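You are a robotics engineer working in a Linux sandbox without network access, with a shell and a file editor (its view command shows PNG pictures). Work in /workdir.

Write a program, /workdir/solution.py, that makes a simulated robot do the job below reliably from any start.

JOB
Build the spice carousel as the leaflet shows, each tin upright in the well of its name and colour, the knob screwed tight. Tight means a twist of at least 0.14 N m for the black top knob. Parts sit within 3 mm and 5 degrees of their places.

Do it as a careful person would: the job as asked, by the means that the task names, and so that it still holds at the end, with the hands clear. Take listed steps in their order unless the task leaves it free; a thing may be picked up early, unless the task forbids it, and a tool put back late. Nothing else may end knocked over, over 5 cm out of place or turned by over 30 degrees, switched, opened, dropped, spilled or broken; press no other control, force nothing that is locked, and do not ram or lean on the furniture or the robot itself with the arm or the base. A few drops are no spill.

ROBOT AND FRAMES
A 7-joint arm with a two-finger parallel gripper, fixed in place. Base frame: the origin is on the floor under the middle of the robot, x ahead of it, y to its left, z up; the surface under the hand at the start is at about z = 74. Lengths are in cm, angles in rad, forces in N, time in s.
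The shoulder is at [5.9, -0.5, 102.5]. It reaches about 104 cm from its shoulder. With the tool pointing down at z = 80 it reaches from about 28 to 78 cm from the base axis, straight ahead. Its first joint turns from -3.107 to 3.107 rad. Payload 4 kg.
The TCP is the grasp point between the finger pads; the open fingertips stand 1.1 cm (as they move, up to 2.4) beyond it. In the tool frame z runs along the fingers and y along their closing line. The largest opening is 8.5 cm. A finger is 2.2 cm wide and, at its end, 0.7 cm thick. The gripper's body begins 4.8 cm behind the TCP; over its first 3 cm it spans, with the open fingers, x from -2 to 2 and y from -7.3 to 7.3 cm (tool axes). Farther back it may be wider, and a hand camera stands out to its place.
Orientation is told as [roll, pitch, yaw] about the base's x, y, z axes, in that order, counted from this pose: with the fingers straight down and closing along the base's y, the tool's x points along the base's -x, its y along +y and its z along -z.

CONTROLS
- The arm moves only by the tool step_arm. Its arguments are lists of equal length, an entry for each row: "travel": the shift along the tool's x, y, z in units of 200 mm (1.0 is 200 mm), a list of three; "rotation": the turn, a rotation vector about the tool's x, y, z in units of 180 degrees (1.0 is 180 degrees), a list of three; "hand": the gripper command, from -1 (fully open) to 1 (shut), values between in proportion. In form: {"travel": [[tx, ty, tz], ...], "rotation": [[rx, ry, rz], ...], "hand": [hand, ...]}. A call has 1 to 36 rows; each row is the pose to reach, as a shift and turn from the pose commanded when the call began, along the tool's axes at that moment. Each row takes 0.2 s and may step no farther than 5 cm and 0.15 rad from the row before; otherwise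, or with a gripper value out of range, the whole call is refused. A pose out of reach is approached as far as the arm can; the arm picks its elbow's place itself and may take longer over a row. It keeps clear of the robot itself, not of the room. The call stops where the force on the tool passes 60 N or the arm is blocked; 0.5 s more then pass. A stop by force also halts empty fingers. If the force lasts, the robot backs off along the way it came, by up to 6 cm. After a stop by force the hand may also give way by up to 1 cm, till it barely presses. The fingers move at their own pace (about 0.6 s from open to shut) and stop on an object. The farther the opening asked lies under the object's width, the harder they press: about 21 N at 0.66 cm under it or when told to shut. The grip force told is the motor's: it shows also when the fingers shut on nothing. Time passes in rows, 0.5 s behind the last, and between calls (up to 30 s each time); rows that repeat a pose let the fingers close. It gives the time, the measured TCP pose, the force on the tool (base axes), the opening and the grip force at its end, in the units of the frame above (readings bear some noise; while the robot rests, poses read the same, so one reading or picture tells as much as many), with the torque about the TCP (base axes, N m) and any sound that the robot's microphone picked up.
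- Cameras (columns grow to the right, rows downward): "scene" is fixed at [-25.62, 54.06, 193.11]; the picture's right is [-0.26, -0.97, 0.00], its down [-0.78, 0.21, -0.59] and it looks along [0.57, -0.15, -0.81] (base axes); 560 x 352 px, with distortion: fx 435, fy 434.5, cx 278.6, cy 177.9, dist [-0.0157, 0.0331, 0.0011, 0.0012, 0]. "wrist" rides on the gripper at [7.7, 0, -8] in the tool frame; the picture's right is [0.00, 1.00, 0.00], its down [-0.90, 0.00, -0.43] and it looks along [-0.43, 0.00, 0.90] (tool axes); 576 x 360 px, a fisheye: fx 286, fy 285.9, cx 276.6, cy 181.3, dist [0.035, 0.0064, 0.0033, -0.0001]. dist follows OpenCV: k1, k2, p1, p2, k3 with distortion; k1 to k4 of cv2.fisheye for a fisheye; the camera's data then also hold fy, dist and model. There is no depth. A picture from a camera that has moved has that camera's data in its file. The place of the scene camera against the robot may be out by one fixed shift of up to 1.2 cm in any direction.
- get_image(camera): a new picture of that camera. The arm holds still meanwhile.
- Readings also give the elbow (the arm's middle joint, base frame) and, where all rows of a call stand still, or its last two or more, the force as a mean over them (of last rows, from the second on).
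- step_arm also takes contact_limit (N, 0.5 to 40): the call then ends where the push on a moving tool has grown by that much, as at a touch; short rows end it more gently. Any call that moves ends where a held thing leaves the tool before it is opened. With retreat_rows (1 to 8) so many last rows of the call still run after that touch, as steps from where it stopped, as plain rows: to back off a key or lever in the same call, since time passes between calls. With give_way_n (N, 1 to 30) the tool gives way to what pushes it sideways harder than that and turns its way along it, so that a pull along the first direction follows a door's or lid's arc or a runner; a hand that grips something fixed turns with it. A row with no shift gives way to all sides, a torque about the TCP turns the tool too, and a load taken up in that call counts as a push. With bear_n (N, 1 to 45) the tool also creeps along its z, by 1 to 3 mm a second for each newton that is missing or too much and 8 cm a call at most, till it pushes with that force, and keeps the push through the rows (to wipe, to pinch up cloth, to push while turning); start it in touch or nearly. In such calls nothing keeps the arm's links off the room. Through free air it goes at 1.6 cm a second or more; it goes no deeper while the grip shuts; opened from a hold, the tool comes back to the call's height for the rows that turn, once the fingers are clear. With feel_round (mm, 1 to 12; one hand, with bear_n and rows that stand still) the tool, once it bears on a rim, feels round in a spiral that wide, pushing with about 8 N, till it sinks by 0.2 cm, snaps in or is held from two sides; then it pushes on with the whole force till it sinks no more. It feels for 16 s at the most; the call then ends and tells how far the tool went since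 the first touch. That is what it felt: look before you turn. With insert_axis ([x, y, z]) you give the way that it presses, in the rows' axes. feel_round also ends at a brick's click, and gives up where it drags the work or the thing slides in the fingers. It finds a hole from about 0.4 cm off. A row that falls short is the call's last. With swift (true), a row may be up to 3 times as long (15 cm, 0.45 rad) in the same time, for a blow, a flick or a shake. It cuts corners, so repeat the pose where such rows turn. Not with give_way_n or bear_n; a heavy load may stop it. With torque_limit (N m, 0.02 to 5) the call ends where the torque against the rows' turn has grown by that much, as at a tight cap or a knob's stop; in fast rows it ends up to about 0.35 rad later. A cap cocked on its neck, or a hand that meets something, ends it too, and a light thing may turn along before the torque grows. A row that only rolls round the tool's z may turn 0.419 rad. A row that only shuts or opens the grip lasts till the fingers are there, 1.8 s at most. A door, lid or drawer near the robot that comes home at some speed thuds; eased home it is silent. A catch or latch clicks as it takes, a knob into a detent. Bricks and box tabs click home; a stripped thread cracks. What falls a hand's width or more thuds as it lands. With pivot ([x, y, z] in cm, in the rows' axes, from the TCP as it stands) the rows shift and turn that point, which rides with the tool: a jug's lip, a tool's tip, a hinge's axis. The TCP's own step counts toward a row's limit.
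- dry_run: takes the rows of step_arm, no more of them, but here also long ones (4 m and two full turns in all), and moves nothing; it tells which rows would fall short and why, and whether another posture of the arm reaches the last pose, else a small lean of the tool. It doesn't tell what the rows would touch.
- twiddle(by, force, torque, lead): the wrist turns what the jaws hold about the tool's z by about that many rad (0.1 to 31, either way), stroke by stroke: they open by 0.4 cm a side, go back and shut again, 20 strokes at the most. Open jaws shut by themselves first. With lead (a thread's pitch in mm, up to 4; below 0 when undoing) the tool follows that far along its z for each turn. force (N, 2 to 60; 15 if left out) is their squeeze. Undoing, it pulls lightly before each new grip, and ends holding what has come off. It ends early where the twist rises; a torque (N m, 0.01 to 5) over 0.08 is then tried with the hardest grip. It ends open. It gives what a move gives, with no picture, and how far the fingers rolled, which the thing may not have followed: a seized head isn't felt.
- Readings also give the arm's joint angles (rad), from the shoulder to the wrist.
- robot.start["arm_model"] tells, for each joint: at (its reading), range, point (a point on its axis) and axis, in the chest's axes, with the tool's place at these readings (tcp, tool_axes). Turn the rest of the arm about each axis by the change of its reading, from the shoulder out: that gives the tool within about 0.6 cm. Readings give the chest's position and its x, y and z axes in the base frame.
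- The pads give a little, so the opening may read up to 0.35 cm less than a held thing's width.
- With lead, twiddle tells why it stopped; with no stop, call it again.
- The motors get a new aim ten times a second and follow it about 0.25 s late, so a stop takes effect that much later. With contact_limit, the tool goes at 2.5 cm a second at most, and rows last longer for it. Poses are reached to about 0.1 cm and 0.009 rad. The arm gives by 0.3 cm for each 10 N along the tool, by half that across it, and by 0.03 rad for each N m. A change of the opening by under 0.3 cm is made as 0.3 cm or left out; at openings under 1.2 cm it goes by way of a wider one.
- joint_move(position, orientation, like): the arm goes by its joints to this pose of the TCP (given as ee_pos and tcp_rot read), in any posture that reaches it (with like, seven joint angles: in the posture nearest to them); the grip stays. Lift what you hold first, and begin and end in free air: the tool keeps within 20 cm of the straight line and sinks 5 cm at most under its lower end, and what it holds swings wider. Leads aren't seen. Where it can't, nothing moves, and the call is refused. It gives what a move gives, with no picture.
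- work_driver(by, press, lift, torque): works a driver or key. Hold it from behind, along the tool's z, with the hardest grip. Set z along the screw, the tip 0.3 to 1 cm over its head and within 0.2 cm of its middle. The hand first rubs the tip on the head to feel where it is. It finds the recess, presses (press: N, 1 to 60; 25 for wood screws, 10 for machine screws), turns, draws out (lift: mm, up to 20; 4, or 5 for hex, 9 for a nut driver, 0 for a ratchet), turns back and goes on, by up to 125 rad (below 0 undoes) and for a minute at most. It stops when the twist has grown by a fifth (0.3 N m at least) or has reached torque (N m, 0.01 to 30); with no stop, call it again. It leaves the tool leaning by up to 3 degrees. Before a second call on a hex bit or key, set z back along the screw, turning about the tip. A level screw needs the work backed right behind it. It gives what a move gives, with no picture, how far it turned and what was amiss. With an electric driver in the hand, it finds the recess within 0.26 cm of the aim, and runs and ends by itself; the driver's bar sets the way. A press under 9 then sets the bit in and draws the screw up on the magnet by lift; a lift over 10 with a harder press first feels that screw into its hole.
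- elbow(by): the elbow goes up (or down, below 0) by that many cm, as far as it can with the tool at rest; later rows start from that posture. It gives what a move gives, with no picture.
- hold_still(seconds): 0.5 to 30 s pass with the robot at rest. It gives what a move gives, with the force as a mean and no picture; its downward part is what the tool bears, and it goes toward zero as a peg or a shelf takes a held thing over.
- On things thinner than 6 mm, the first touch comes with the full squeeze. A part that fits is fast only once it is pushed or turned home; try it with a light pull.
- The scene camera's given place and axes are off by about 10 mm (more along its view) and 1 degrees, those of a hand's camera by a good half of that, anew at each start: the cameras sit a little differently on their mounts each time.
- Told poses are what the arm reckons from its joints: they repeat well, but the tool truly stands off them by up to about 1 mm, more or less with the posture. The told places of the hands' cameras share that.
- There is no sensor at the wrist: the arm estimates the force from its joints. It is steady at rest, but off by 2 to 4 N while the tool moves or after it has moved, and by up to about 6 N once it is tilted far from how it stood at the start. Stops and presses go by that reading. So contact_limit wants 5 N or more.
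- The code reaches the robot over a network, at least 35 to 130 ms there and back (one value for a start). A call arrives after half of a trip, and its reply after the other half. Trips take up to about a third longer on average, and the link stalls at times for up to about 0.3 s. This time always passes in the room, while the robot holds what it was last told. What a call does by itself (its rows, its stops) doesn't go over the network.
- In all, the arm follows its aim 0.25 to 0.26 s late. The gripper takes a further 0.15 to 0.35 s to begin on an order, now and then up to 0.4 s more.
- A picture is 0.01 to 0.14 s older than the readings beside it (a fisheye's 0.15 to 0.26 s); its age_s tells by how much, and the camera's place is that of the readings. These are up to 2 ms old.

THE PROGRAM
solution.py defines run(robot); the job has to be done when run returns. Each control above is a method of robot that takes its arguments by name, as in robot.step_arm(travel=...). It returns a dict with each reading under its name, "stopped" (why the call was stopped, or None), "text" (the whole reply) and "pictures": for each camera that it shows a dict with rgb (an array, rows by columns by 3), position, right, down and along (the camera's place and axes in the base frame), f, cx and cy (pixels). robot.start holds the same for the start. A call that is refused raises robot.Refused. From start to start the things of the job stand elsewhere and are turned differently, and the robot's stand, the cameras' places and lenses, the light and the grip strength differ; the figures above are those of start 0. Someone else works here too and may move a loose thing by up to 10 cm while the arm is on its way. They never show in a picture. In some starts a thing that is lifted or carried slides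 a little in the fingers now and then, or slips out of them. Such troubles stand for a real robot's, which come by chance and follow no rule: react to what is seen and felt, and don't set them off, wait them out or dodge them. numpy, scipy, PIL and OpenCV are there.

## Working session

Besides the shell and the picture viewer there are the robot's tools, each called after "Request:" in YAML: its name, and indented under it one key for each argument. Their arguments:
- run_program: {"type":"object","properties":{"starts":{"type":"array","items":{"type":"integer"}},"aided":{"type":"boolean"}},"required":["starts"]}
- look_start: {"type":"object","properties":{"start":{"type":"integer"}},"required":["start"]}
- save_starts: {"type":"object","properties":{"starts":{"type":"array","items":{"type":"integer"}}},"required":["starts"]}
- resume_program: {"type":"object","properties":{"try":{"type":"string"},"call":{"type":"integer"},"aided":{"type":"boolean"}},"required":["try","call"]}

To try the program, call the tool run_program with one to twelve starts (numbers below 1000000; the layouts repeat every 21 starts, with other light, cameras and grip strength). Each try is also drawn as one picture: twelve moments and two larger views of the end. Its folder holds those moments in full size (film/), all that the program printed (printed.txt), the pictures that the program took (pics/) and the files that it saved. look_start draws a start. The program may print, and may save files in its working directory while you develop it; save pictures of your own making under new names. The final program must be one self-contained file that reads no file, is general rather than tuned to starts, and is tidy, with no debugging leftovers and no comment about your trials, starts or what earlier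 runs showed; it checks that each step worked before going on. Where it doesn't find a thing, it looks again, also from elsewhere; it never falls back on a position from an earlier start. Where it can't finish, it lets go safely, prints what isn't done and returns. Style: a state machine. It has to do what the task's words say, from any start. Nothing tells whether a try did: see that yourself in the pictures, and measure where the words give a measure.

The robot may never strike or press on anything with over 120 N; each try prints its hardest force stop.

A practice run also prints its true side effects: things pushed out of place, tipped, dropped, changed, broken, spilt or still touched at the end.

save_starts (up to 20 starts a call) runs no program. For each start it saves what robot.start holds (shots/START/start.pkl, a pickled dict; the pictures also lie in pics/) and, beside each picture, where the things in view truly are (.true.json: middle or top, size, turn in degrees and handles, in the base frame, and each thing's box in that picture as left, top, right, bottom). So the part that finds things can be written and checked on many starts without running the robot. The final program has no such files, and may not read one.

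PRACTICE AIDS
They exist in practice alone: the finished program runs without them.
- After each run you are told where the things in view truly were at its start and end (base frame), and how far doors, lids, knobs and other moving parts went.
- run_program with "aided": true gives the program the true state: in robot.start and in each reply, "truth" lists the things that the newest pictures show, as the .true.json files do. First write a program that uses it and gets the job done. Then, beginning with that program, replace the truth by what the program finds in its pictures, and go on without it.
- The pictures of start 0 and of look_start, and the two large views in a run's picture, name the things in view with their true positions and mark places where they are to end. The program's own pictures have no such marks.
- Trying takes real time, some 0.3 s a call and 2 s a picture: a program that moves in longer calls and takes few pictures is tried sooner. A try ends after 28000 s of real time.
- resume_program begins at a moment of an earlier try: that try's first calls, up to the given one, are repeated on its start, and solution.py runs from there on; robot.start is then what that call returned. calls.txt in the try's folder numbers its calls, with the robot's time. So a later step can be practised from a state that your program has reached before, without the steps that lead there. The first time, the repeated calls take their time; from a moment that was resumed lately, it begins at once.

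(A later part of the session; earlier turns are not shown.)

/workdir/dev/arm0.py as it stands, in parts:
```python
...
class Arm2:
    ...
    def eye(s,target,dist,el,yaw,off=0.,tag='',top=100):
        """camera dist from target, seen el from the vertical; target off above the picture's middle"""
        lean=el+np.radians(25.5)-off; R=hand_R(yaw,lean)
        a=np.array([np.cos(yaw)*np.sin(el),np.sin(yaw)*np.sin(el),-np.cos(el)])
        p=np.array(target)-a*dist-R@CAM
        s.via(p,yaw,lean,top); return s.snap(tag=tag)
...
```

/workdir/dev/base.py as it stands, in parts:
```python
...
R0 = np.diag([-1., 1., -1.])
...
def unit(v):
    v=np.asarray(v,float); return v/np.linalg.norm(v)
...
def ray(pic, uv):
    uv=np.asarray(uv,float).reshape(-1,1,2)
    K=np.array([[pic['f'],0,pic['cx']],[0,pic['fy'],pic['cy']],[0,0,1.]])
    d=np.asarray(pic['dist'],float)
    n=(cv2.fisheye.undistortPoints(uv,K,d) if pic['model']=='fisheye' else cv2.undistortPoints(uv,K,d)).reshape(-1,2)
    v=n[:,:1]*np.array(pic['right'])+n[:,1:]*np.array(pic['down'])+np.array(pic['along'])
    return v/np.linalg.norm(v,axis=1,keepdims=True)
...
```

```bash
cd /workdir; grep -E '^(go|jm)' runs/006_start12/printed.txt | sed -E 's/ F .* q / q /; s/joints allow.*//' | cut -c1-200 | head -26; python3 -c "
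import pickle,cv2,numpy as np
L=pickle.load(open('runs/006_start12/log.pkl','rb'))
ims=[]
for i,(t,o,p) in enumerate(L):
    im=p['rgb'][:,:,::-1].copy(); cv2.putText(im,f'{i} {t}',(5,350),0,0.7,(0,255,255),2); ims.append(im)
S=[ims[i] for i in (1,3,5,6,10,11,13,16,17,19,20,22)]
cv2.imwrite('v/a.png',np.vstack([np.hstack(S[r*3:r*3+3]) for r in range(4)]))
"
```

```text
jm [44.99, 9.98, 104.98] err [-0.01 -0.02 -0.02] [ 0.001 -0.002  0.003] q [ 0.24  0.23 -0.    1.58  0.    1.33  1.96] t 3.1 None []
go [41.67, 22.56, 80.79] err [ 0.05 -0.01  0.06] [ 0.004 -0.    -0.003] q [ 0.34  0.67 -0.17  1.8  -0.06  0.78  2.26] t 6.4 None ['mean force: [0.29, 2.17, 0.26]', "
go [31.33, 21.26, 80.73] err [-0.08 -0.02 -0.  ] [-0.003  0.007 -0.004] q [ 0.78  0.42  0.11  2.39 -0.3   0.17  0.3 ] t 13.2 None ['mean force: [0.33, 2.95, 0.49]', "
go [34.42, 31.11, 80.7] err [-0.06  0.01 -0.03] [0.001 0.004 0.001] q [ 1.38  0.75  0.7   1.83 -0.41  0.85 -1.82] t 19.8 None ['mean force: [0.46, 2.94, 0.19]', "
go [32.94, 23.06, 90.04] err [ 0.82  4.01 13.78] [-0.139  0.188 -0.752] q [ 0.55  0.28 -0.7   2.52  1.63  0.7  -2.43] t 28.2 None ['out of reach, approached as far as the arm can: row 1 (row 1: joint 
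go [51.09, 45.43, 85.23] err [ 0.02  0.02 -0.  ] [ 0.001  0.001 -0.001] q [ 0.66  1.04 -0.59  0.92  0.7   1.37 -1.99] t 32.3 None ['mean force: [-0.46, 2.52, 0.38]', "
go [52.94, 35.3, 85.31] err [-0.11 -0.02  0.08] [-0.005  0.002 -0.   ] q [ 0.06  1.04 -1.13  1.41  0.96  1.1  -0.07] t 38.5 None ['mean force: [-0.63, 2.73, 0.54]', "
go [50.18, 34.85, 79.16] err [-0.02  0.2   0.49] [0.013 0.012 0.004] q [-0.31  1.55 -1.15  2.27  3.    1.   -1.67] t 44.8 None ['mean force: [1.0, 0.35, 13.07]', "
go [46.86, 14.98, 99.66] err [ 0.1  -0.01 -0.07] [-0.012 -0.003 -0.005] q [-0.54  0.66 -1.48  1.75  0.81  1.24 -0.76] t 50.7 None ['mean force: [-1.24, 1.35, 0.4]', "
go [56.9, 12.81, 99.78] err [0.09 0.05 0.05] [-0.004  0.003  0.   ] q [-0.34  1.11 -1.63  1.11  0.98  1.81  1.48] t 55.7 None ['mean force: [-0.45, 1.61, 0.61]', "
go [52.9, 23.21, 99.76] err [-0.07  0.01  0.03] [ 0.001  0.003 -0.001] q [ 0.23  0.71 -0.65  1.13  0.52  1.57 -2.48] t 63.7 None ['mean force: [-0.83, 3.3, 1.12]', "
go [48.34, 15.62, 85.76] err [-0.02  0.04 -0.05] [0.    0.004 0.003] q [-0.32  0.63 -0.96  2.12  1.21  0.57 -1.12] t 69.5 None ['mean force: [0.4, 1.7, 0.72]', "
go [45.03, 14.3, 99.89] err [ 1.02  0.32 19.98] [-0.05   0.124 -0.001] q [-1.36 -0.23 -1.43  2.53  0.88 -0.48 -0.83] t 74.2 None ['out of reach, approached as far as the arm can: row 1 (row 1: joint 4
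go [50.89, 8.62, 100.09] err [-7.29  6.69 -0.24] [-0.436 -0.006  1.411] q [-2.2  -1.65 -0.49  1.8   1.74 -2.05 -3.06] t 81.2 None ['out of reach, approached as far as the arm can: row 1 (row 1: joint 
go [50.3, 1.81, 100.35] err [-0.   -0.01  0.02] [ 0.002 -0.001  0.003] q [-2.33 -1.26 -0.96  1.65  1.95 -1.94 -2.95] t 83.8 None ['mean force: [0.19, 2.57, -1.2]', "
go [49.71, -6.9, 100.32] err [-0.08  0.03 -0.01] [-0.     0.     0.003] q [-2.58 -0.86 -1.43  1.65  2.12 -1.69 -1.25] t 88.3 None ['mean force: [0.58, 2.26, 0.61]', "
go [57.56, -7.9, 100.37] err [-0.05  0.04  0.04] [ 0.002 -0.005  0.003] q [-2.91 -0.89 -1.87  1.09  2.25 -1.84 -0.23] t 92.4 None ['mean force: [-0.17, 2.32, 0.17]', "
go [49.93, -3.29, 100.09] err [ 1.37 -0.82  6.42] [-0.015  0.151  0.305] q [-2.66 -0.73 -1.5   2.53  1.33 -1.67 -0.77] t 97.2 None ['out of reach, approached as far as the arm can: row 1 (row 1: joint
go [49.89, -3.35, 100.04] err [ 9.75 -1.37 16.9 ] [-0.015  0.152  0.295] q [-2.66 -0.73 -1.49  2.53  1.33 -1.66 -0.77] t 98.8 None ['out of reach, approached as far as the arm can: row 1 (row 1: joint
go [49.75, -3.25, 100.08] err [ 9.65 -4.75 18.35] [-0.643 -0.725  1.678] q [-2.49 -0.6  -1.5   2.53  1.29 -1.39 -0.86] t 100.7 None ['out of reach, approached as far as the arm can: row 1 (row 1: join
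go [38.39, -10.68, 81.66] err [-0.06 -0.1  -0.07] [ 0.001 -0.002 -0.001] q [-2.88 -0.83 -1.92  2.12  2.09 -1.15 -0.21] t 105.8 None ['mean force: [0.13, 0.29, -0.29]', "
go [36.73, -9.14, 90.05] err [ 2.24 -1.93 13.97] [-0.327  0.38   0.493] q [-3.06 -0.95 -1.52  2.19  2.04 -1.82 -0.14] t 109.8 None ['out of reach, approached as far as the arm can: row 1 (row 1: joint
go [37.19, -18.37, 89.87] err [-0.32  1.27  7.64] [-0.042  0.019  0.418] q [-2.88 -1.62 -0.79  2.04  1.92 -2.05 -3.06] t 116.0 None ['out of reach, approached as far as the arm can: row 1 (row 1: join
go [32.43, -25.04, 89.94] err [2.99 3.75 7.71] [ 0.005 -0.021 -0.925] q [-3.06 -0.77 -1.56  2.13  2.09 -1.24 -1.31] t 120.4 None ['out of reach, approached as far as the arm can: row 1 (row 1: joint 1
go [32.34, -22.97, 90.04] err [ 0.51 -3.91 14.27] [0.502 0.414 0.66 ] q [-2.92 -0.57 -1.5   2.53  1.62 -0.93 -1.18] t 123.1 None ['out of reach, approached as far as the arm can: row 1 (row 1: joint 4
go [32.31, -22.99, 100.02] err [-0.03 -0.02 -0.02] [-0.005 -0.001 -0.001] q [-2.88 -0.74 -1.37  1.83  2.42 -1.51 -2.05] t 125.1 None ["
```

View /workdir/v/a.png

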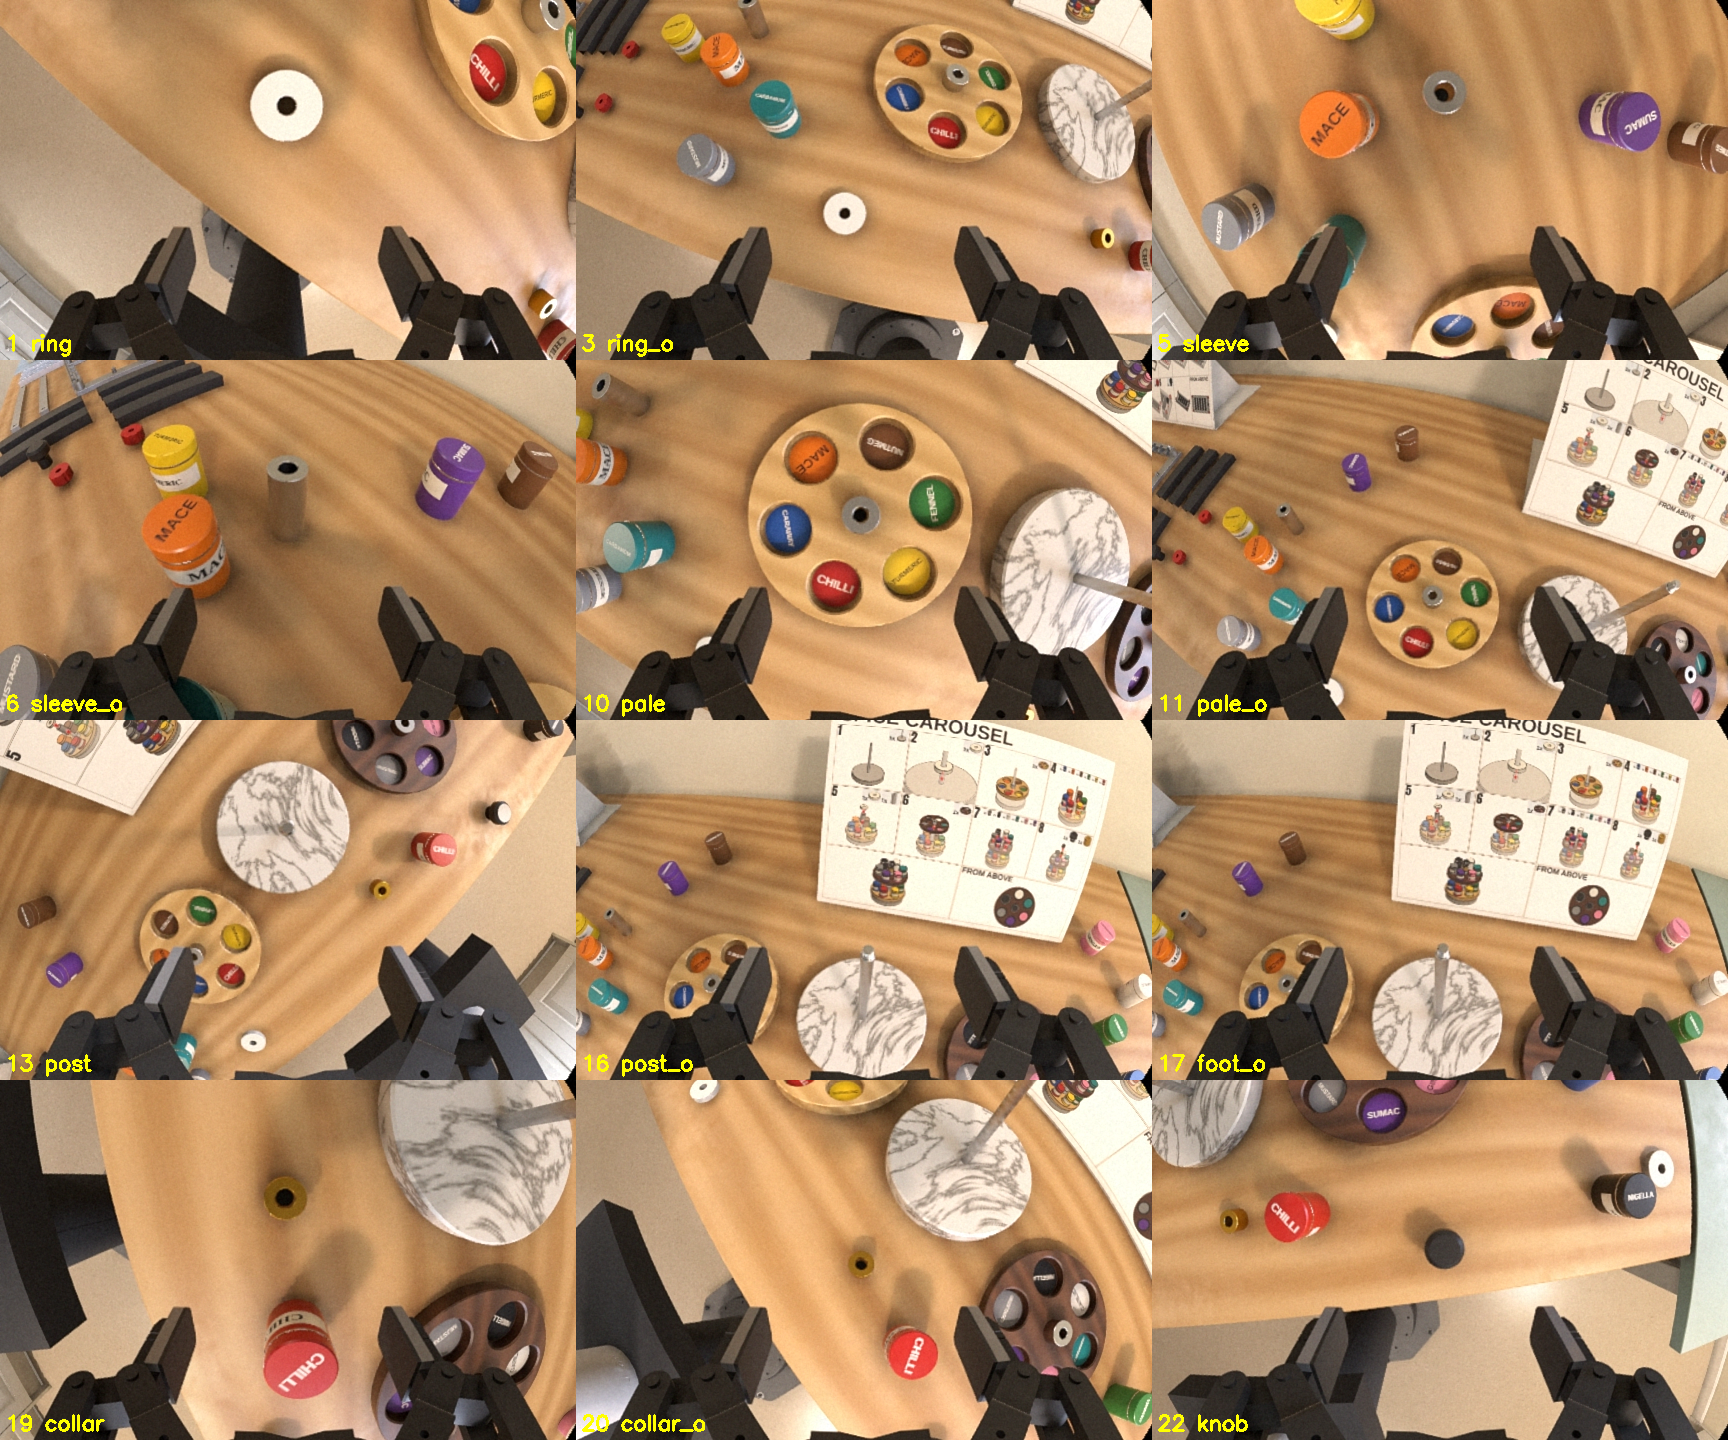

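View /workdir/runs/006_start12/film.png

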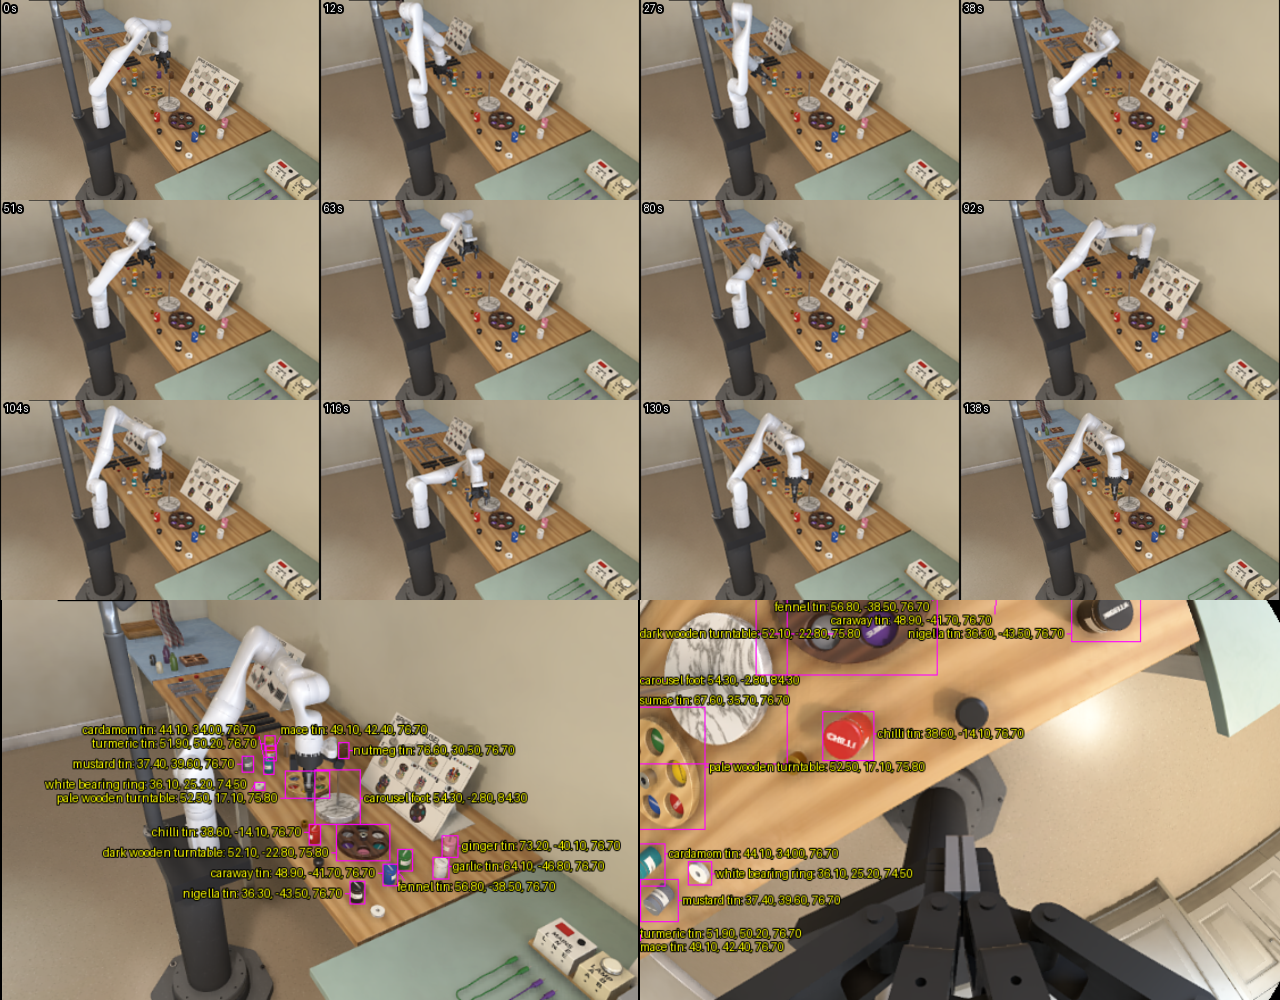

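```bash
cd /workdir; python3 -c "
import pickle,cv2,numpy as np
L=pickle.load(open('runs/006_start12/log.pkl','rb'))
def crop(i,u,v,h=35): 
    im=L[i][2]['rgb'][:,:,::-1]; return cv2.resize(im[v-h:v+h,u-h:u+h],(400,400),interpolation=cv2.INTER_CUBIC)
S=[crop(1,286,105,45),crop(5,292,92),crop(6,287,138,50),crop(10,285,155),crop(10,212,168,40),crop(3,382,72,40),crop(16,291,245,30),crop(19,285,118),crop(1,540,303,30),crop(13,497,92,22),crop(19,500,110,70),crop(23,288,170,50)]
cv2.imwrite('v/a.png',np.vstack([np.hstack(S[r*4:r*4+4]) for r in range(3)]))
"
```

```text
(no output)
```

View /workdir/v/a.png

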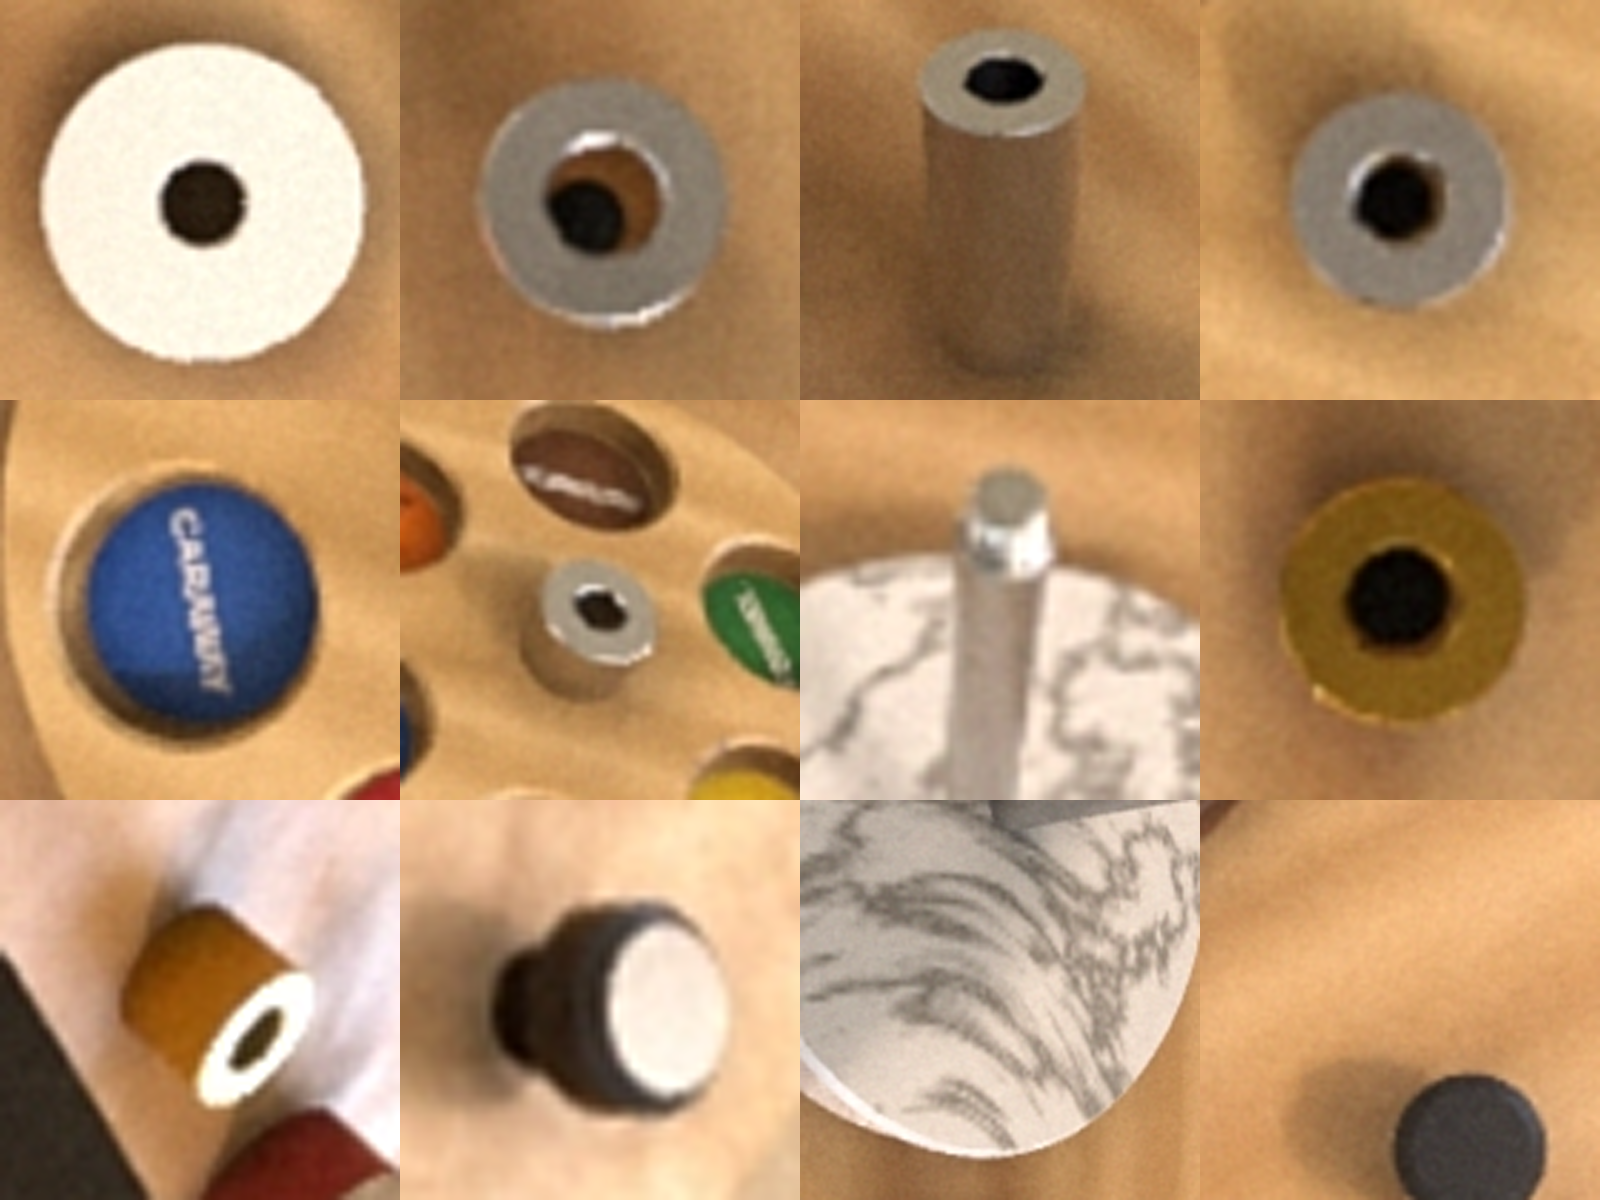

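```bash
cd /workdir; cat > dev/vis0.py <<'EOF'
from scipy.optimize import least_squares
class View:
    mount=np.zeros(6)
    def __init__(s,pic):
        s.pic=pic; s.img=cv2.GaussianBlur(pic['rgb'].astype(np.float32),(0,0),.6)
        s.R0=Rot.from_matrix(np.array([pic['right'],pic['down'],pic['along']]).T).as_matrix(); s.p0=np.array(pic['position'],float)
        s.cam=dict(pic,position=np.zeros(3),right=[1,0,0],down=[0,1,0],along=[0,0,1])
    def pose(s,m=None):
        m=View.mount if m is None else m
        return s.p0+s.R0@m[:3],s.R0@Rot.from_rotvec(m[3:]).as_matrix()
    def project(s,P):
        p,R=s.pose(); return project(s.cam,(P-p)@R)
    def rays(s,uv): return ray(s.cam,uv)
    def hit(s,uv,z):
        p,R=s.pose(); d=s.rays(uv)@R.T; return p+d*((z-p[2])/d[:,2:])
    def sample(s,P):
        uv=s.project(P).astype(np.float32)
        return cv2.remap(s.img,uv[...,0],uv[...,1],cv2.INTER_CUBIC,borderMode=cv2.BORDER_CONSTANT,borderValue=(np.nan,)*3),uv
    def rim(s,c,r,span,n=60):
        a=np.arange(n)*2*np.pi/n; u=np.stack([np.cos(a),np.sin(a),0*a],1)
        px=np.linalg.norm(s.pose()[0]-c)/286; t=np.arange(-span-px,span+px*1.1,px/2)
        I,uv=s.sample(c+u[:,None]*(r+t)[None,:,None])
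        g=np.linalg.norm(I[:,2:]-I[:,:-2],axis=2); t=t[1:-1]
        g=np.nan_to_num(g); k=g.argmax(1); ok=(k>0)&(k<len(t)-1)&(g.max(1)>5); k=np.clip(k,1,len(t)-2); i=np.arange(n)
        l,m,h=g[i,k-1],g[i,k],g[i,k+1]; tt=t[k]+px/2*.5*(l-h)/np.minimum(l-2*m+h,-1e-6)
        P=c+u*(r+tt)[:,None]; uv=s.project(P)
        ok&=~((uv[:,1]>220)&(np.abs(np.abs(uv[:,0]-288)-160)<70+(uv[:,1]-220)*.6))
        return uv[ok],u[ok]
EOF
cat > /tmp/ba.py <<'EOF'
exec(open('dev/base.py').read()); exec(open('dev/vis0.py').read())
np.set_printoptions(precision=3,suppress=True,linewidth=150)
L=pickle.load(open('runs/006_start12/log.pkl','rb')); V=[View(p) for t,o,p in L]
# initial mount from dark hole of ring / hub
def dark(v,P,h):
    u,w=v.project(np.array(P)).round().astype(int); g=cv2.GaussianBlur(v.img.sum(2),(0,0),2.5)[w-h:w+h,u-h:u+h]
    j,i=np.unravel_index(g.argmin(),g.shape); return np.array([u-h+i,w-h+j],float)
obs=[(i,np.array([36.1,25.2,75]),30) for i in (0,1,2,3)]+[(i,np.array([52.5,17.1,77.6]),16) for i in (7,8,9,11)]
obs=[(i,P,dark(V[i],P,h)) for i,P,h in obs]
def f(m):
    View.mount=m; return np.r_[np.concatenate([V[i].project(P)-uv for i,P,uv in obs]),m[:3],m[3:]*50]
r=least_squares(f,np.zeros(6),loss='soft_l1'); View.mount=r.x; print(r.x,r.fun)
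C={'ring':([36.1,25.2,75,2],[0,1,2,3]),'ringhole':([36.1,25.2,75,.53],[0,1,2,3]),'hub':([52.5,17.1,77.6,1.2],[3,7,8,9,10,11]),
 'plate':([52.5,17.1,75.6,8.7],[3,7,8,9,10,11]),'foot':([54.3,-2.8,76.5,8],[7,8,9,12,13,14,15,16,20,21]),
 'sleeve':(list(V[5].hit([292,92],79.6)[0])+[1.1],[4,5,6]),'collar':(list(V[19].hit([285,118],76)[0])+[1.15],[19,20,21,22]),
 'knob':(list(V[22].hit([292,168],76.6)[0])+[1.5],[22,23,24]),'mace':([49.1,42.4,79.5,2],[4,5,6]),'chilli':([38.6,-14.1,79.5,2],[19,20,21,22])}
for k in range(6):
    a=np.radians(k*60); C[f'well{k}']=([52.5+6.1*np.cos(a),17.1+6.1*np.sin(a),75.6,2.2],[7,8,9,10,11])
    C[f'lab{k}']=([52.5+6.1*np.cos(a),17.1+6.1*np.sin(a),74.6,2.0],[7,8,9,10,11])
pickle.dump((View.mount,),open('/tmp/m.pkl','wb'))
def rect(v,c,z,h,n=400):
    g=np.linspace(-h,h,n); X,Y=np.meshgrid(g,g); I,_=v.sample(np.stack([c[0]-Y,c[1]-X,z+0*X],-1)); return np.nan_to_num(I).clip(0,255).astype(np.uint8)[:,:,::-1]
# z sweeps: which plane makes the views agree
def sweep(c,h,ids,zs,rin=0):
    g=np.linspace(-h,h,200); m=(np.hypot(*np.meshgrid(g,g))<h)&(np.hypot(*np.meshgrid(g,g))>rin); out=[]
    for z in zs:
        Is=[rect(V[i],c,z,h,200).astype(np.float32) for i in ids]; Is=[(cv2.GaussianBlur(I,(0,0),1)-cv2.GaussianBlur(I,(0,0),6))[m].ravel() for I in Is]
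        out.append(np.corrcoef(Is).mean())
    print(np.c_[zs,out].T)
sweep([54.3,-2.8],7,[7,9,12,13,14,15,20],np.arange(75.6,77.4,.2))
sweep([52.5,17.1],8,[7,8,9,10,11,3],np.arange(74.2,76.4,.2),3)
cv2.imwrite('v/a.png',np.hstack([rect(V[i],[52.5,17.1],75.6,10,560) for i in (10,8,3)]))
EOF
python3 /tmp/ba.py
```

```text
[-0.283  0.36  -0.502  0.008 -0.011  0.005] [ 0.511  0.33   0.326 -2.956 -0.877  1.078 -0.255  0.003 -0.409 -1.31   1.409  0.299 -0.508  0.313  0.075  0.048 -0.283  0.36  -0.502  0.375 -0.557
  0.248]
[[75.6   75.8   76.    76.2   76.4   76.6   76.8   77.    77.2   77.4  ]
 [ 0.346  0.425  0.522  0.599  0.6    0.514  0.402  0.315  0.262  0.232]]
[[74.2   74.4   74.6   74.8   75.    75.2   75.4   75.6   75.8   76.    76.2   76.4  ]
 [ 0.639  0.681  0.713  0.744  0.78   0.812  0.824  0.804  0.759  0.704  0.653  0.61 ]]
```

View /workdir/v/a.png

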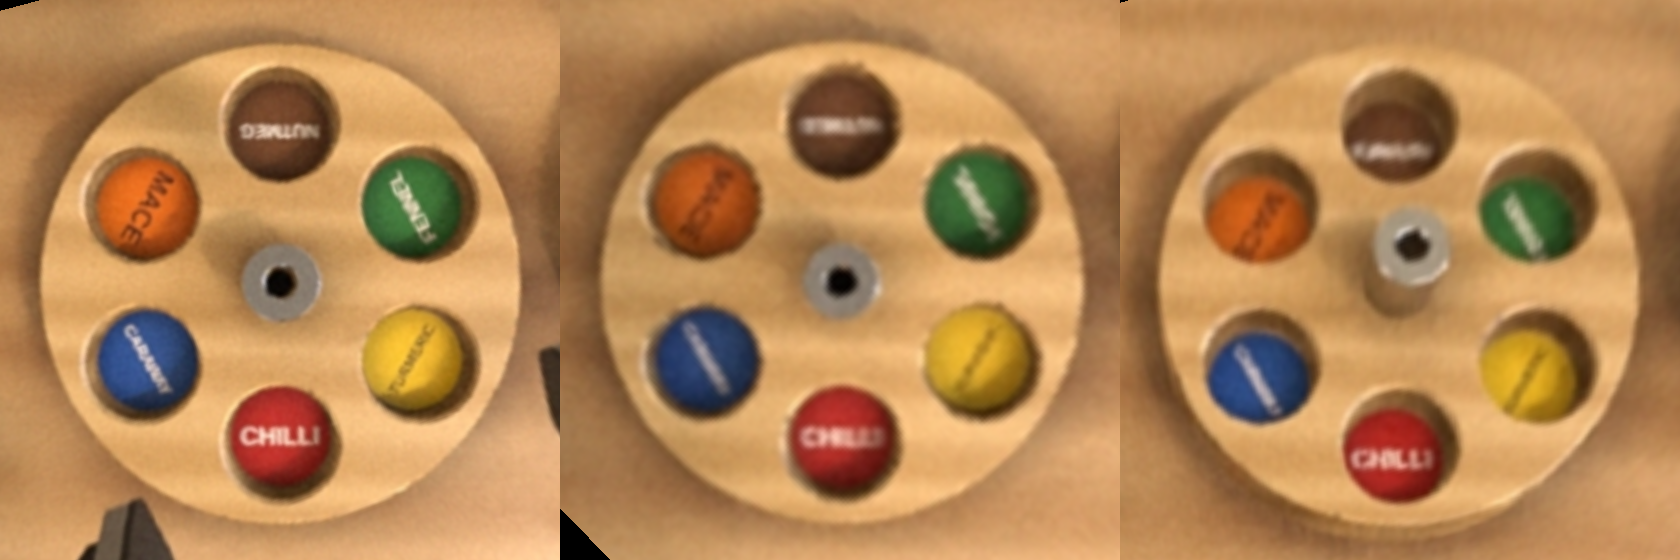

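```bash
cd /workdir; cat >> /tmp/ba.py <<'EOF'
C['foot'][0][2]=76.4
for k in range(6):
    a=np.radians(k*60); C[f'well{k}']=([52.5+5.7*np.cos(a),17.1+5.7*np.sin(a),75.6,2.12],[7,8,9,10,11,3])
    C[f'lab{k}']=([52.5+5.7*np.cos(a),17.1+5.7*np.sin(a),74.4,1.95],[7,8,9,10,11,3])
C['collar']=(list(V[19].hit([285,118],76.4)[0])+[1.15],[19,20,21,22,13])
names=list(C); X=np.array([C[n][0] for n in names],float)
for span in (.5,.3,.2,.15,.12):
    O=[]
    for j,n in enumerate(names):
        for i in C[n][1]:
            sp=min(span,.15) if n[:3] in('wel','lab') or n=='ringhole' else span
            uv,u=V[i].rim(X[j,:3],X[j,3],sp)
            d=V[i].pose()[0]-X[j,:3]; facing=u@d-X[j,3]
            if n[:3]=='lab': keep=facing<-1
            elif n[:3]=='wel' or n=='ringhole': keep=facing>-3
            else: keep=facing<1
            if keep.sum()>5: O.append((j,i,V[i].rays(uv[keep])))
    def f(x):
        m=x[:6]; Y=x[6:].reshape(-1,4); out=[]; P={i:V[i].pose(m) for i in range(len(V))}
        for j,i,r in O:
            p,R=P[i]; d=r@R.T; t=(Y[j,2]-p[2])/d[:,2]; h=p+d*t[:,None]
            out.append((np.hypot(*(h[:,:2]-Y[j,:2]).T)-Y[j,3])*286/t*np.abs(d[:,2])**.5)
        return np.r_[np.concatenate(out),(Y[0,2]-75)*100,(Y[2,2]-77.6)*100,(Y[8:10,2]-79.5)*100,(Y-X).ravel()*.1]
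    r=least_squares(f,np.r_[View.mount,X.ravel()],loss='soft_l1',f_scale=.4,x_scale='jac',max_nfev=15); View.mount=r.x[:6]; X=r.x[6:].reshape(-1,4)
    print(span,View.mount,np.median(np.abs(r.fun)))
for n,x in zip(names,X): print(n,x,np.hypot(*(x[:2]-X[3,:2])).round(3) if n[:3] in('wel','lab') else '')
pickle.dump((View.mount,dict(zip(names,X))),open('/tmp/m.pkl','wb'))
EOF
python3 /tmp/ba.py | tail -27
```

```text
0.5 [-0.344  0.295 -0.779  0.004 -0.007  0.002] 0.2332299734587548
0.3 [-0.346  0.283 -0.81   0.003 -0.007  0.002] 0.24323107889363402
0.2 [-0.348  0.283 -0.813  0.003 -0.007  0.002] 0.25007744228110956
0.15 [-0.348  0.285 -0.816  0.003 -0.007  0.002] 0.24706029343262326
0.12 [-0.348  0.283 -0.816  0.003 -0.007  0.002] 0.24902521941442066
ring [36.071 25.123 75.     1.984] 
ringhole [36.07  25.122 75.061  0.526] 
hub [52.435 17.112 77.598  1.251] 
plate [52.411 17.043 75.653  8.672] 
foot [54.187 -2.818 76.523  7.909] 
sleeve [55.832 41.184 79.821  0.838] 
collar [39.554 -5.352 75.952  1.187] 
knob [ 33.529 -25.994  77.135   1.656] 
mace [49.074 42.383 79.5    1.935] 
chilli [ 38.522 -14.014  79.478   1.953] 
well0 [58.209 17.045 75.589  2.07 ] 5.798
lab0 [58.16  17.13  74.406  2.041] 5.749
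well1 [55.275 22.059 75.624  2.102] 5.775
lab1 [55.488 22.119 74.084  2.093] 5.935
well2 [49.429 22.01  75.717  2.073] 5.793
lab2 [49.476 22.018 74.179  2.087] 5.776
well3 [46.614 16.981 75.646  2.081] 5.798
lab3 [46.749 17.051 74.021  2.125] 5.663
well4 [49.564 11.985 75.625  2.116] 5.805
lab4 [49.526 12.182 74.678  1.988] 5.653
well5 [55.322 12.022 75.655  2.085] 5.804
lab5 [55.205 12.208 74.409  2.133] 5.585
```

```bash
cd /workdir; cat > /tmp/t.py <<'EOF'
exec(open('dev/base.py').read()); exec(open('dev/vis0.py').read())
np.set_printoptions(precision=3,suppress=True,linewidth=150)
L=pickle.load(open('runs/006_start12/log.pkl','rb')); V=[View(p) for t,o,p in L]
View.mount,X=pickle.load(open('/tmp/m.pkl','rb'))
def tri(obs):
    A=0;b=0
    for i,uv in obs:
        p,R=V[i].pose(); d=R@V[i].rays(uv)[0]; M=np.eye(3)-np.outer(d,d); A=A+M;b=b+M@p
    return np.linalg.solve(A,b)
s=tri([(5,(257+204*70/400-.5,57+202*70/400-.5)),(6,(237+202/4-.5,88+82/4-.5))]); print('sleeve',s)
def side(v,c,h,zlo,zhi,sc=80):
    p=v.pose()[0]; d=unit(np.r_[(c-p[:2]),0]); e=np.array([d[1],-d[0],0])
    S,Z=np.meshgrid(np.arange(-h,h,1/sc),np.arange(zhi,zlo,-1/sc))
    I,_=v.sample(np.r_[c,0]+S[...,None]*e+Z[...,None]*np.array([0,0,1.])); I=np.nan_to_num(I).clip(0,255).astype(np.uint8)[:,:,::-1].copy()
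    for z in np.arange(np.ceil(zlo),zhi): cv2.line(I,(0,int((zhi-z)*sc)),(25,int((zhi-z)*sc)),(0,255,0),1); cv2.putText(I,str(int(z)),(28,int((zhi-z)*sc)+5),0,.5,(0,255,0))
    for x in np.arange(-2,2.1,.5): cv2.line(I,(int((x+h)*sc),0),(int((x+h)*sc),15),(0,255,0),1)
    print('elev',np.degrees(np.arctan2(p[2]-(zlo+zhi)/2,np.linalg.norm(c-p[:2]))))
    return I
k=tri([(22,(292,168)),(13,(475+267*44/400-.5,70+213*44/400-.5))]); print('knob',k)
cv2.imwrite('v/a.png',np.hstack([side(V[6],s[:2],2.2,73,81.5),side(V[13],k[:2],2.2,72,80.5),side(V[1],X['collar'][:2],2.2,72,80.5),side(V[16],X['foot'][:2],2.2,88,96.5),side(V[6],X['mace'][:2],2.2,73,81.5)]))
for i in (4,5):
    uv,u=V[i].rim(s,1.15,.2); h=V[i].hit(uv,s[2]); print(np.median(np.hypot(*(h[:,:2]-s[:2]).T)))
for i in (22,23):
    c=np.r_[k[:2],76.4];uv,u=V[i].rim(c,1.5,.3); h=V[i].hit(uv,c[2]); print(np.median(np.hypot(*(h[:,:2]-c[:2]).T)))
EOF
python3 /tmp/t.py
```

```text
sleeve [55.793 41.556 79.74 ]
knob [ 33.56  -25.927  77.238]
elev 46.0465854495821
elev 47.51277086328364
elev 25.230695553768893
elev 66.02816737710468
elev 51.09556941832646
1.1687789746947317
1.1751270951602821
1.6512630126783658
1.631558439843618
```

View /workdir/v/a.png

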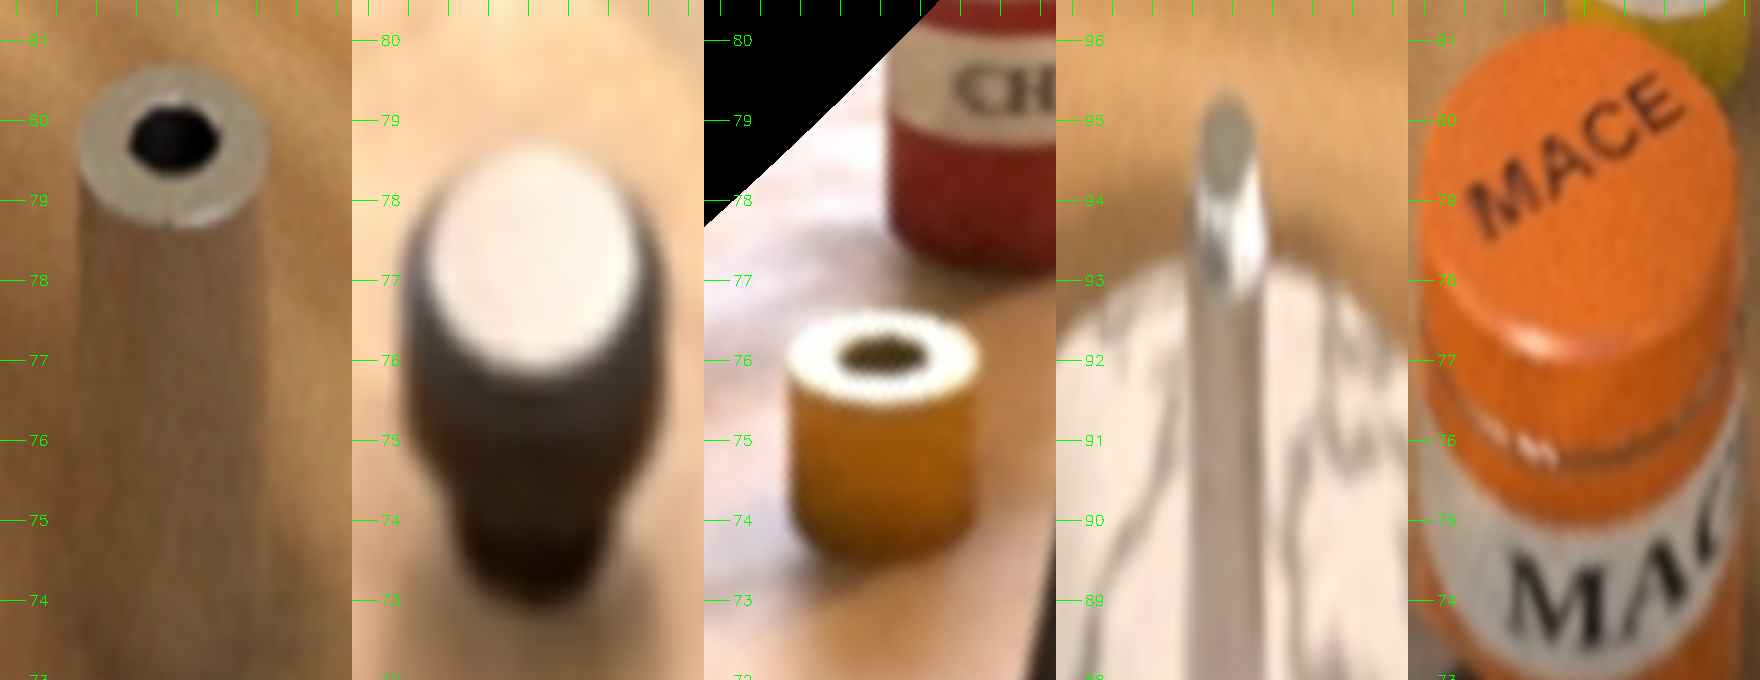

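```bash
cd /workdir
cat > /tmp/t.py <<'EOF'
exec(open('dev/base.py').read()); exec(open('dev/vis0.py').read())
import json
np.set_printoptions(precision=1,suppress=True,linewidth=150)
A=[]
for i in range(21):
    T=json.load(open(f'shots/{i}/pics/000_scene.true.json'))['things']
    f=np.array(T[0]['centre'][:2]); p=[t for t in T if t['name'][:4]=='pale'][0]; d=[t for t in T if t['name'][:4]=='dark'][0]
    v=np.array(d['centre'][:2])-p['centre'][:2]; a=np.degrees(np.arctan2(v[1],v[0]))
    y=p['yaw']+90*round((a-p['yaw'])/90); u=np.array([np.cos(np.radians(y)),np.sin(np.radians(y))]); n=np.array([-u[1],u[0]])
    Q=(np.array([t['centre'][:2] for t in T])-f)@np.c_[u,n]
    print(i,'pd %.0f'%a,p['yaw'],d['yaw'],'along',Q[:,0].min().round(),Q[:,0].max().round(),'across',Q[:,1].min().round(),Q[:,1].max().round(),'robot',(np.array([6,0])-f)@np.c_[u,n])
L=pickle.load(open('runs/006_start12/log.pkl','rb')); V=[View(p) for t,o,p in L]
View.mount,X=pickle.load(open('/tmp/m.pkl','rb'))
def tri(obs):
    A=0;b=0
    for v,uv in obs:
        p,R=v.pose(); d=R@v.rays(uv)[0]; M=np.eye(3)-np.outer(d,d); A=A+M;b=b+M@p
    return np.linalg.solve(A,b)
print(V[16].hit([(242,181),(486,222)],74))
sc=View(pickle.load(open('shots/12/start.pkl','rb'))['pictures']['scene'])
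for z in (98,100,102): print(V[16].hit([(536,40)],z), hit(sc.pic,[(347,99),(419,146)],z))
print(hit(sc.pic,[(316,160),(385,210),(414,203)],74))
for i,pts in [(0,[(1050/3,840/3),(1513/3,988/3),(1310/3,765/3)]),(1,[(930-560,190),(985-560,290),(1083-560,270)]),(13,[(870-560,241),(930-560,320),(1038-560,277)])]:
    s=pickle.load(open(f'shots/{i}/start.pkl','rb'))['pictures']['scene']
    for z in (70,74,78): print(i,z,hit(s,pts,z)[:,:2].ravel())
EOF
python3 /tmp/t.py
```

```text
0 pd -50 -47.0 -44.0 along -44.0 49.0 across -25.0 19.0 robot [-10.7 -61.3]
1 pd -138 -132.0 -138.0 along -53.0 49.0 across -22.0 7.0 robot [  6.6 -43. ]
2 pd -48 -51.0 -45.0 along -39.0 47.0 across -22.0 15.0 robot [ -1.2 -61.4]
3 pd -41 -43.0 -45.0 along -51.0 44.0 across -14.0 31.0 robot [-13.8 -39.9]
4 pd -45 -45.0 -45.0 along -52.0 49.0 across -26.0 0.0 robot [-13.4 -60.5]
5 pd -45 -44.0 -47.0 along -47.0 46.0 across -16.0 19.0 robot [-17.7 -44.6]
6 pd -51 -43.0 -44.0 along -39.0 42.0 across -17.0 21.0 robot [-13.  -51.8]
7 pd -41 -124.0 115.0 along -48.0 46.0 across -28.0 22.0 robot [-26.8 -45. ]
8 pd -44 -45.0 -43.0 along -52.0 46.0 across -25.0 19.0 robot [ -7.6 -57.3]
9 pd -45 -45.0 -45.0 along -53.0 48.0 across -21.0 18.0 robot [-12.4 -57.1]
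10 pd -36 -56.0 -45.0 along -46.0 49.0 across -32.0 16.0 robot [ -1.6 -59. ]
11 pd -44 -35.0 -21.0 along -50.0 47.0 across -28.0 24.0 robot [-21.6 -56.7]
12 pd -91 -90.0 -92.0 along -53.0 44.0 across -18.0 22.0 robot [ -2.8 -48.3]
13 pd -41 -45.0 -125.0 along -52.0 44.0 across -21.0 15.0 robot [-19.  -49.9]
14 pd -47 -45.0 -49.0 along -46.0 43.0 across -15.0 20.0 robot [-22.7 -45. ]
15 pd -89 -92.0 176.0 along -52.0 46.0 across -19.0 10.0 robot [ 22.9 -57.3]
16 pd -42 139.0 -130.0 along -51.0 46.0 across -26.0 17.0 robot [-11.1 -62.9]
17 pd -41 -56.0 -45.0 along -50.0 49.0 across -30.0 26.0 robot [ -2.2 -59.7]
18 pd -45 -46.0 -15.0 along -52.0 48.0 across -23.0 7.0 robot [-26.4 -60.7]
19 pd -37 85.0 -27.0 along -45.0 41.0 across -41.0 37.0 robot [-54.5 -24.8]
20 pd -37 -44.0 -41.0 along -49.0 50.0 across -25.0 2.0 robot [-13.  -53.5]
[[ 71.1   8.5  74. ]
 [ 72.8 -34.   74. ]]
[[ 97.4 -39.   98. ]] [[ 91.5  12.3  98. ]
 [ 89.6 -33.   98. ]]
[[ 89.6 -33.7 100. ]] [[ 88.7   8.8 100. ]
 [ 86.8 -35.4 100. ]]
[[ 81.8 -28.4 102. ]] [[ 85.8   5.4 102. ]
 [ 84.1 -37.8 102. ]]
[[ 74.5   9.   74. ]
 [ 77.4 -33.6  74. ]
 [ 89.9 -35.8  74. ]]
0 70 [ 19.4  20.   -5.4 -16.5  20.2  -8.9]
0 74 [ 17.9  21.1  -6.  -14.2  18.7  -6.9]
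0 78 [ 16.4  22.2  -6.7 -11.9  17.2  -4.8]
1 70 [ 16.5 -12.   15.5  22.4 -10.8  21.3]
1 74 [18.6 -8.3 17.6 24.4 -7.4 23.4]
1 78 [20.6 -4.5 19.7 26.5 -4.  25.5]
13 70 [ 18.5  21.3  -6.   16.9  -6.5 -14.4]
13 74 [ 16.4  22.5  -6.9  18.4  -7.3 -11.5]
13 78 [14.4 23.7 -7.7 19.8 -8.2 -8.5]
```

```bash
cd /workdir; cat > /tmp/t.py <<'EOF'
exec(open('dev/base.py').read())
np.set_printoptions(precision=1,suppress=True,linewidth=150)
S={i:pickle.load(open(f'shots/{i}/start.pkl','rb'))['pictures']['scene'] for i in range(21)}
def tri(obs):
    A=0;b=0
    for i,uv in obs:
        p=S[i]['position']; d=ray(S[i],uv)[0]; M=np.eye(3)-np.outer(d,d); A=A+M;b=b+M@p
    return np.linalg.solve(A,b)
ims=[]
for i in (1,4,10,7,13,0):
    im=cv2.resize(S[i]['rgb'][:,:,::-1],None,fx=1,fy=1).copy()
    for z,c in ((86.8,(0,255,0)),):
        P=np.array([[-14,-14,z],[14,-14,z],[14,14,z],[-14,14,z]],float)
        cv2.polylines(im,[project(S[i],P).astype(np.int32)],True,c,1)
    ims.append(im)
cv2.imwrite('v/a.png',np.vstack([np.hstack(ims[:3]),np.hstack(ims[3:])]))
print(tri([(0,(350,280)),(13,(310,241)),(1,(425,290))]),tri([(0,(437,255)),(1,(370,190)),(4,(84,234))]),tri([(0,(504,329)),(13,(478,277))]))
EOF
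python3 /tmp/t.py
```

```text
[17.3 22.3 73.1] [ 15.1 -12.2  72.5] [ -3.2 -24.6  55.9]
```

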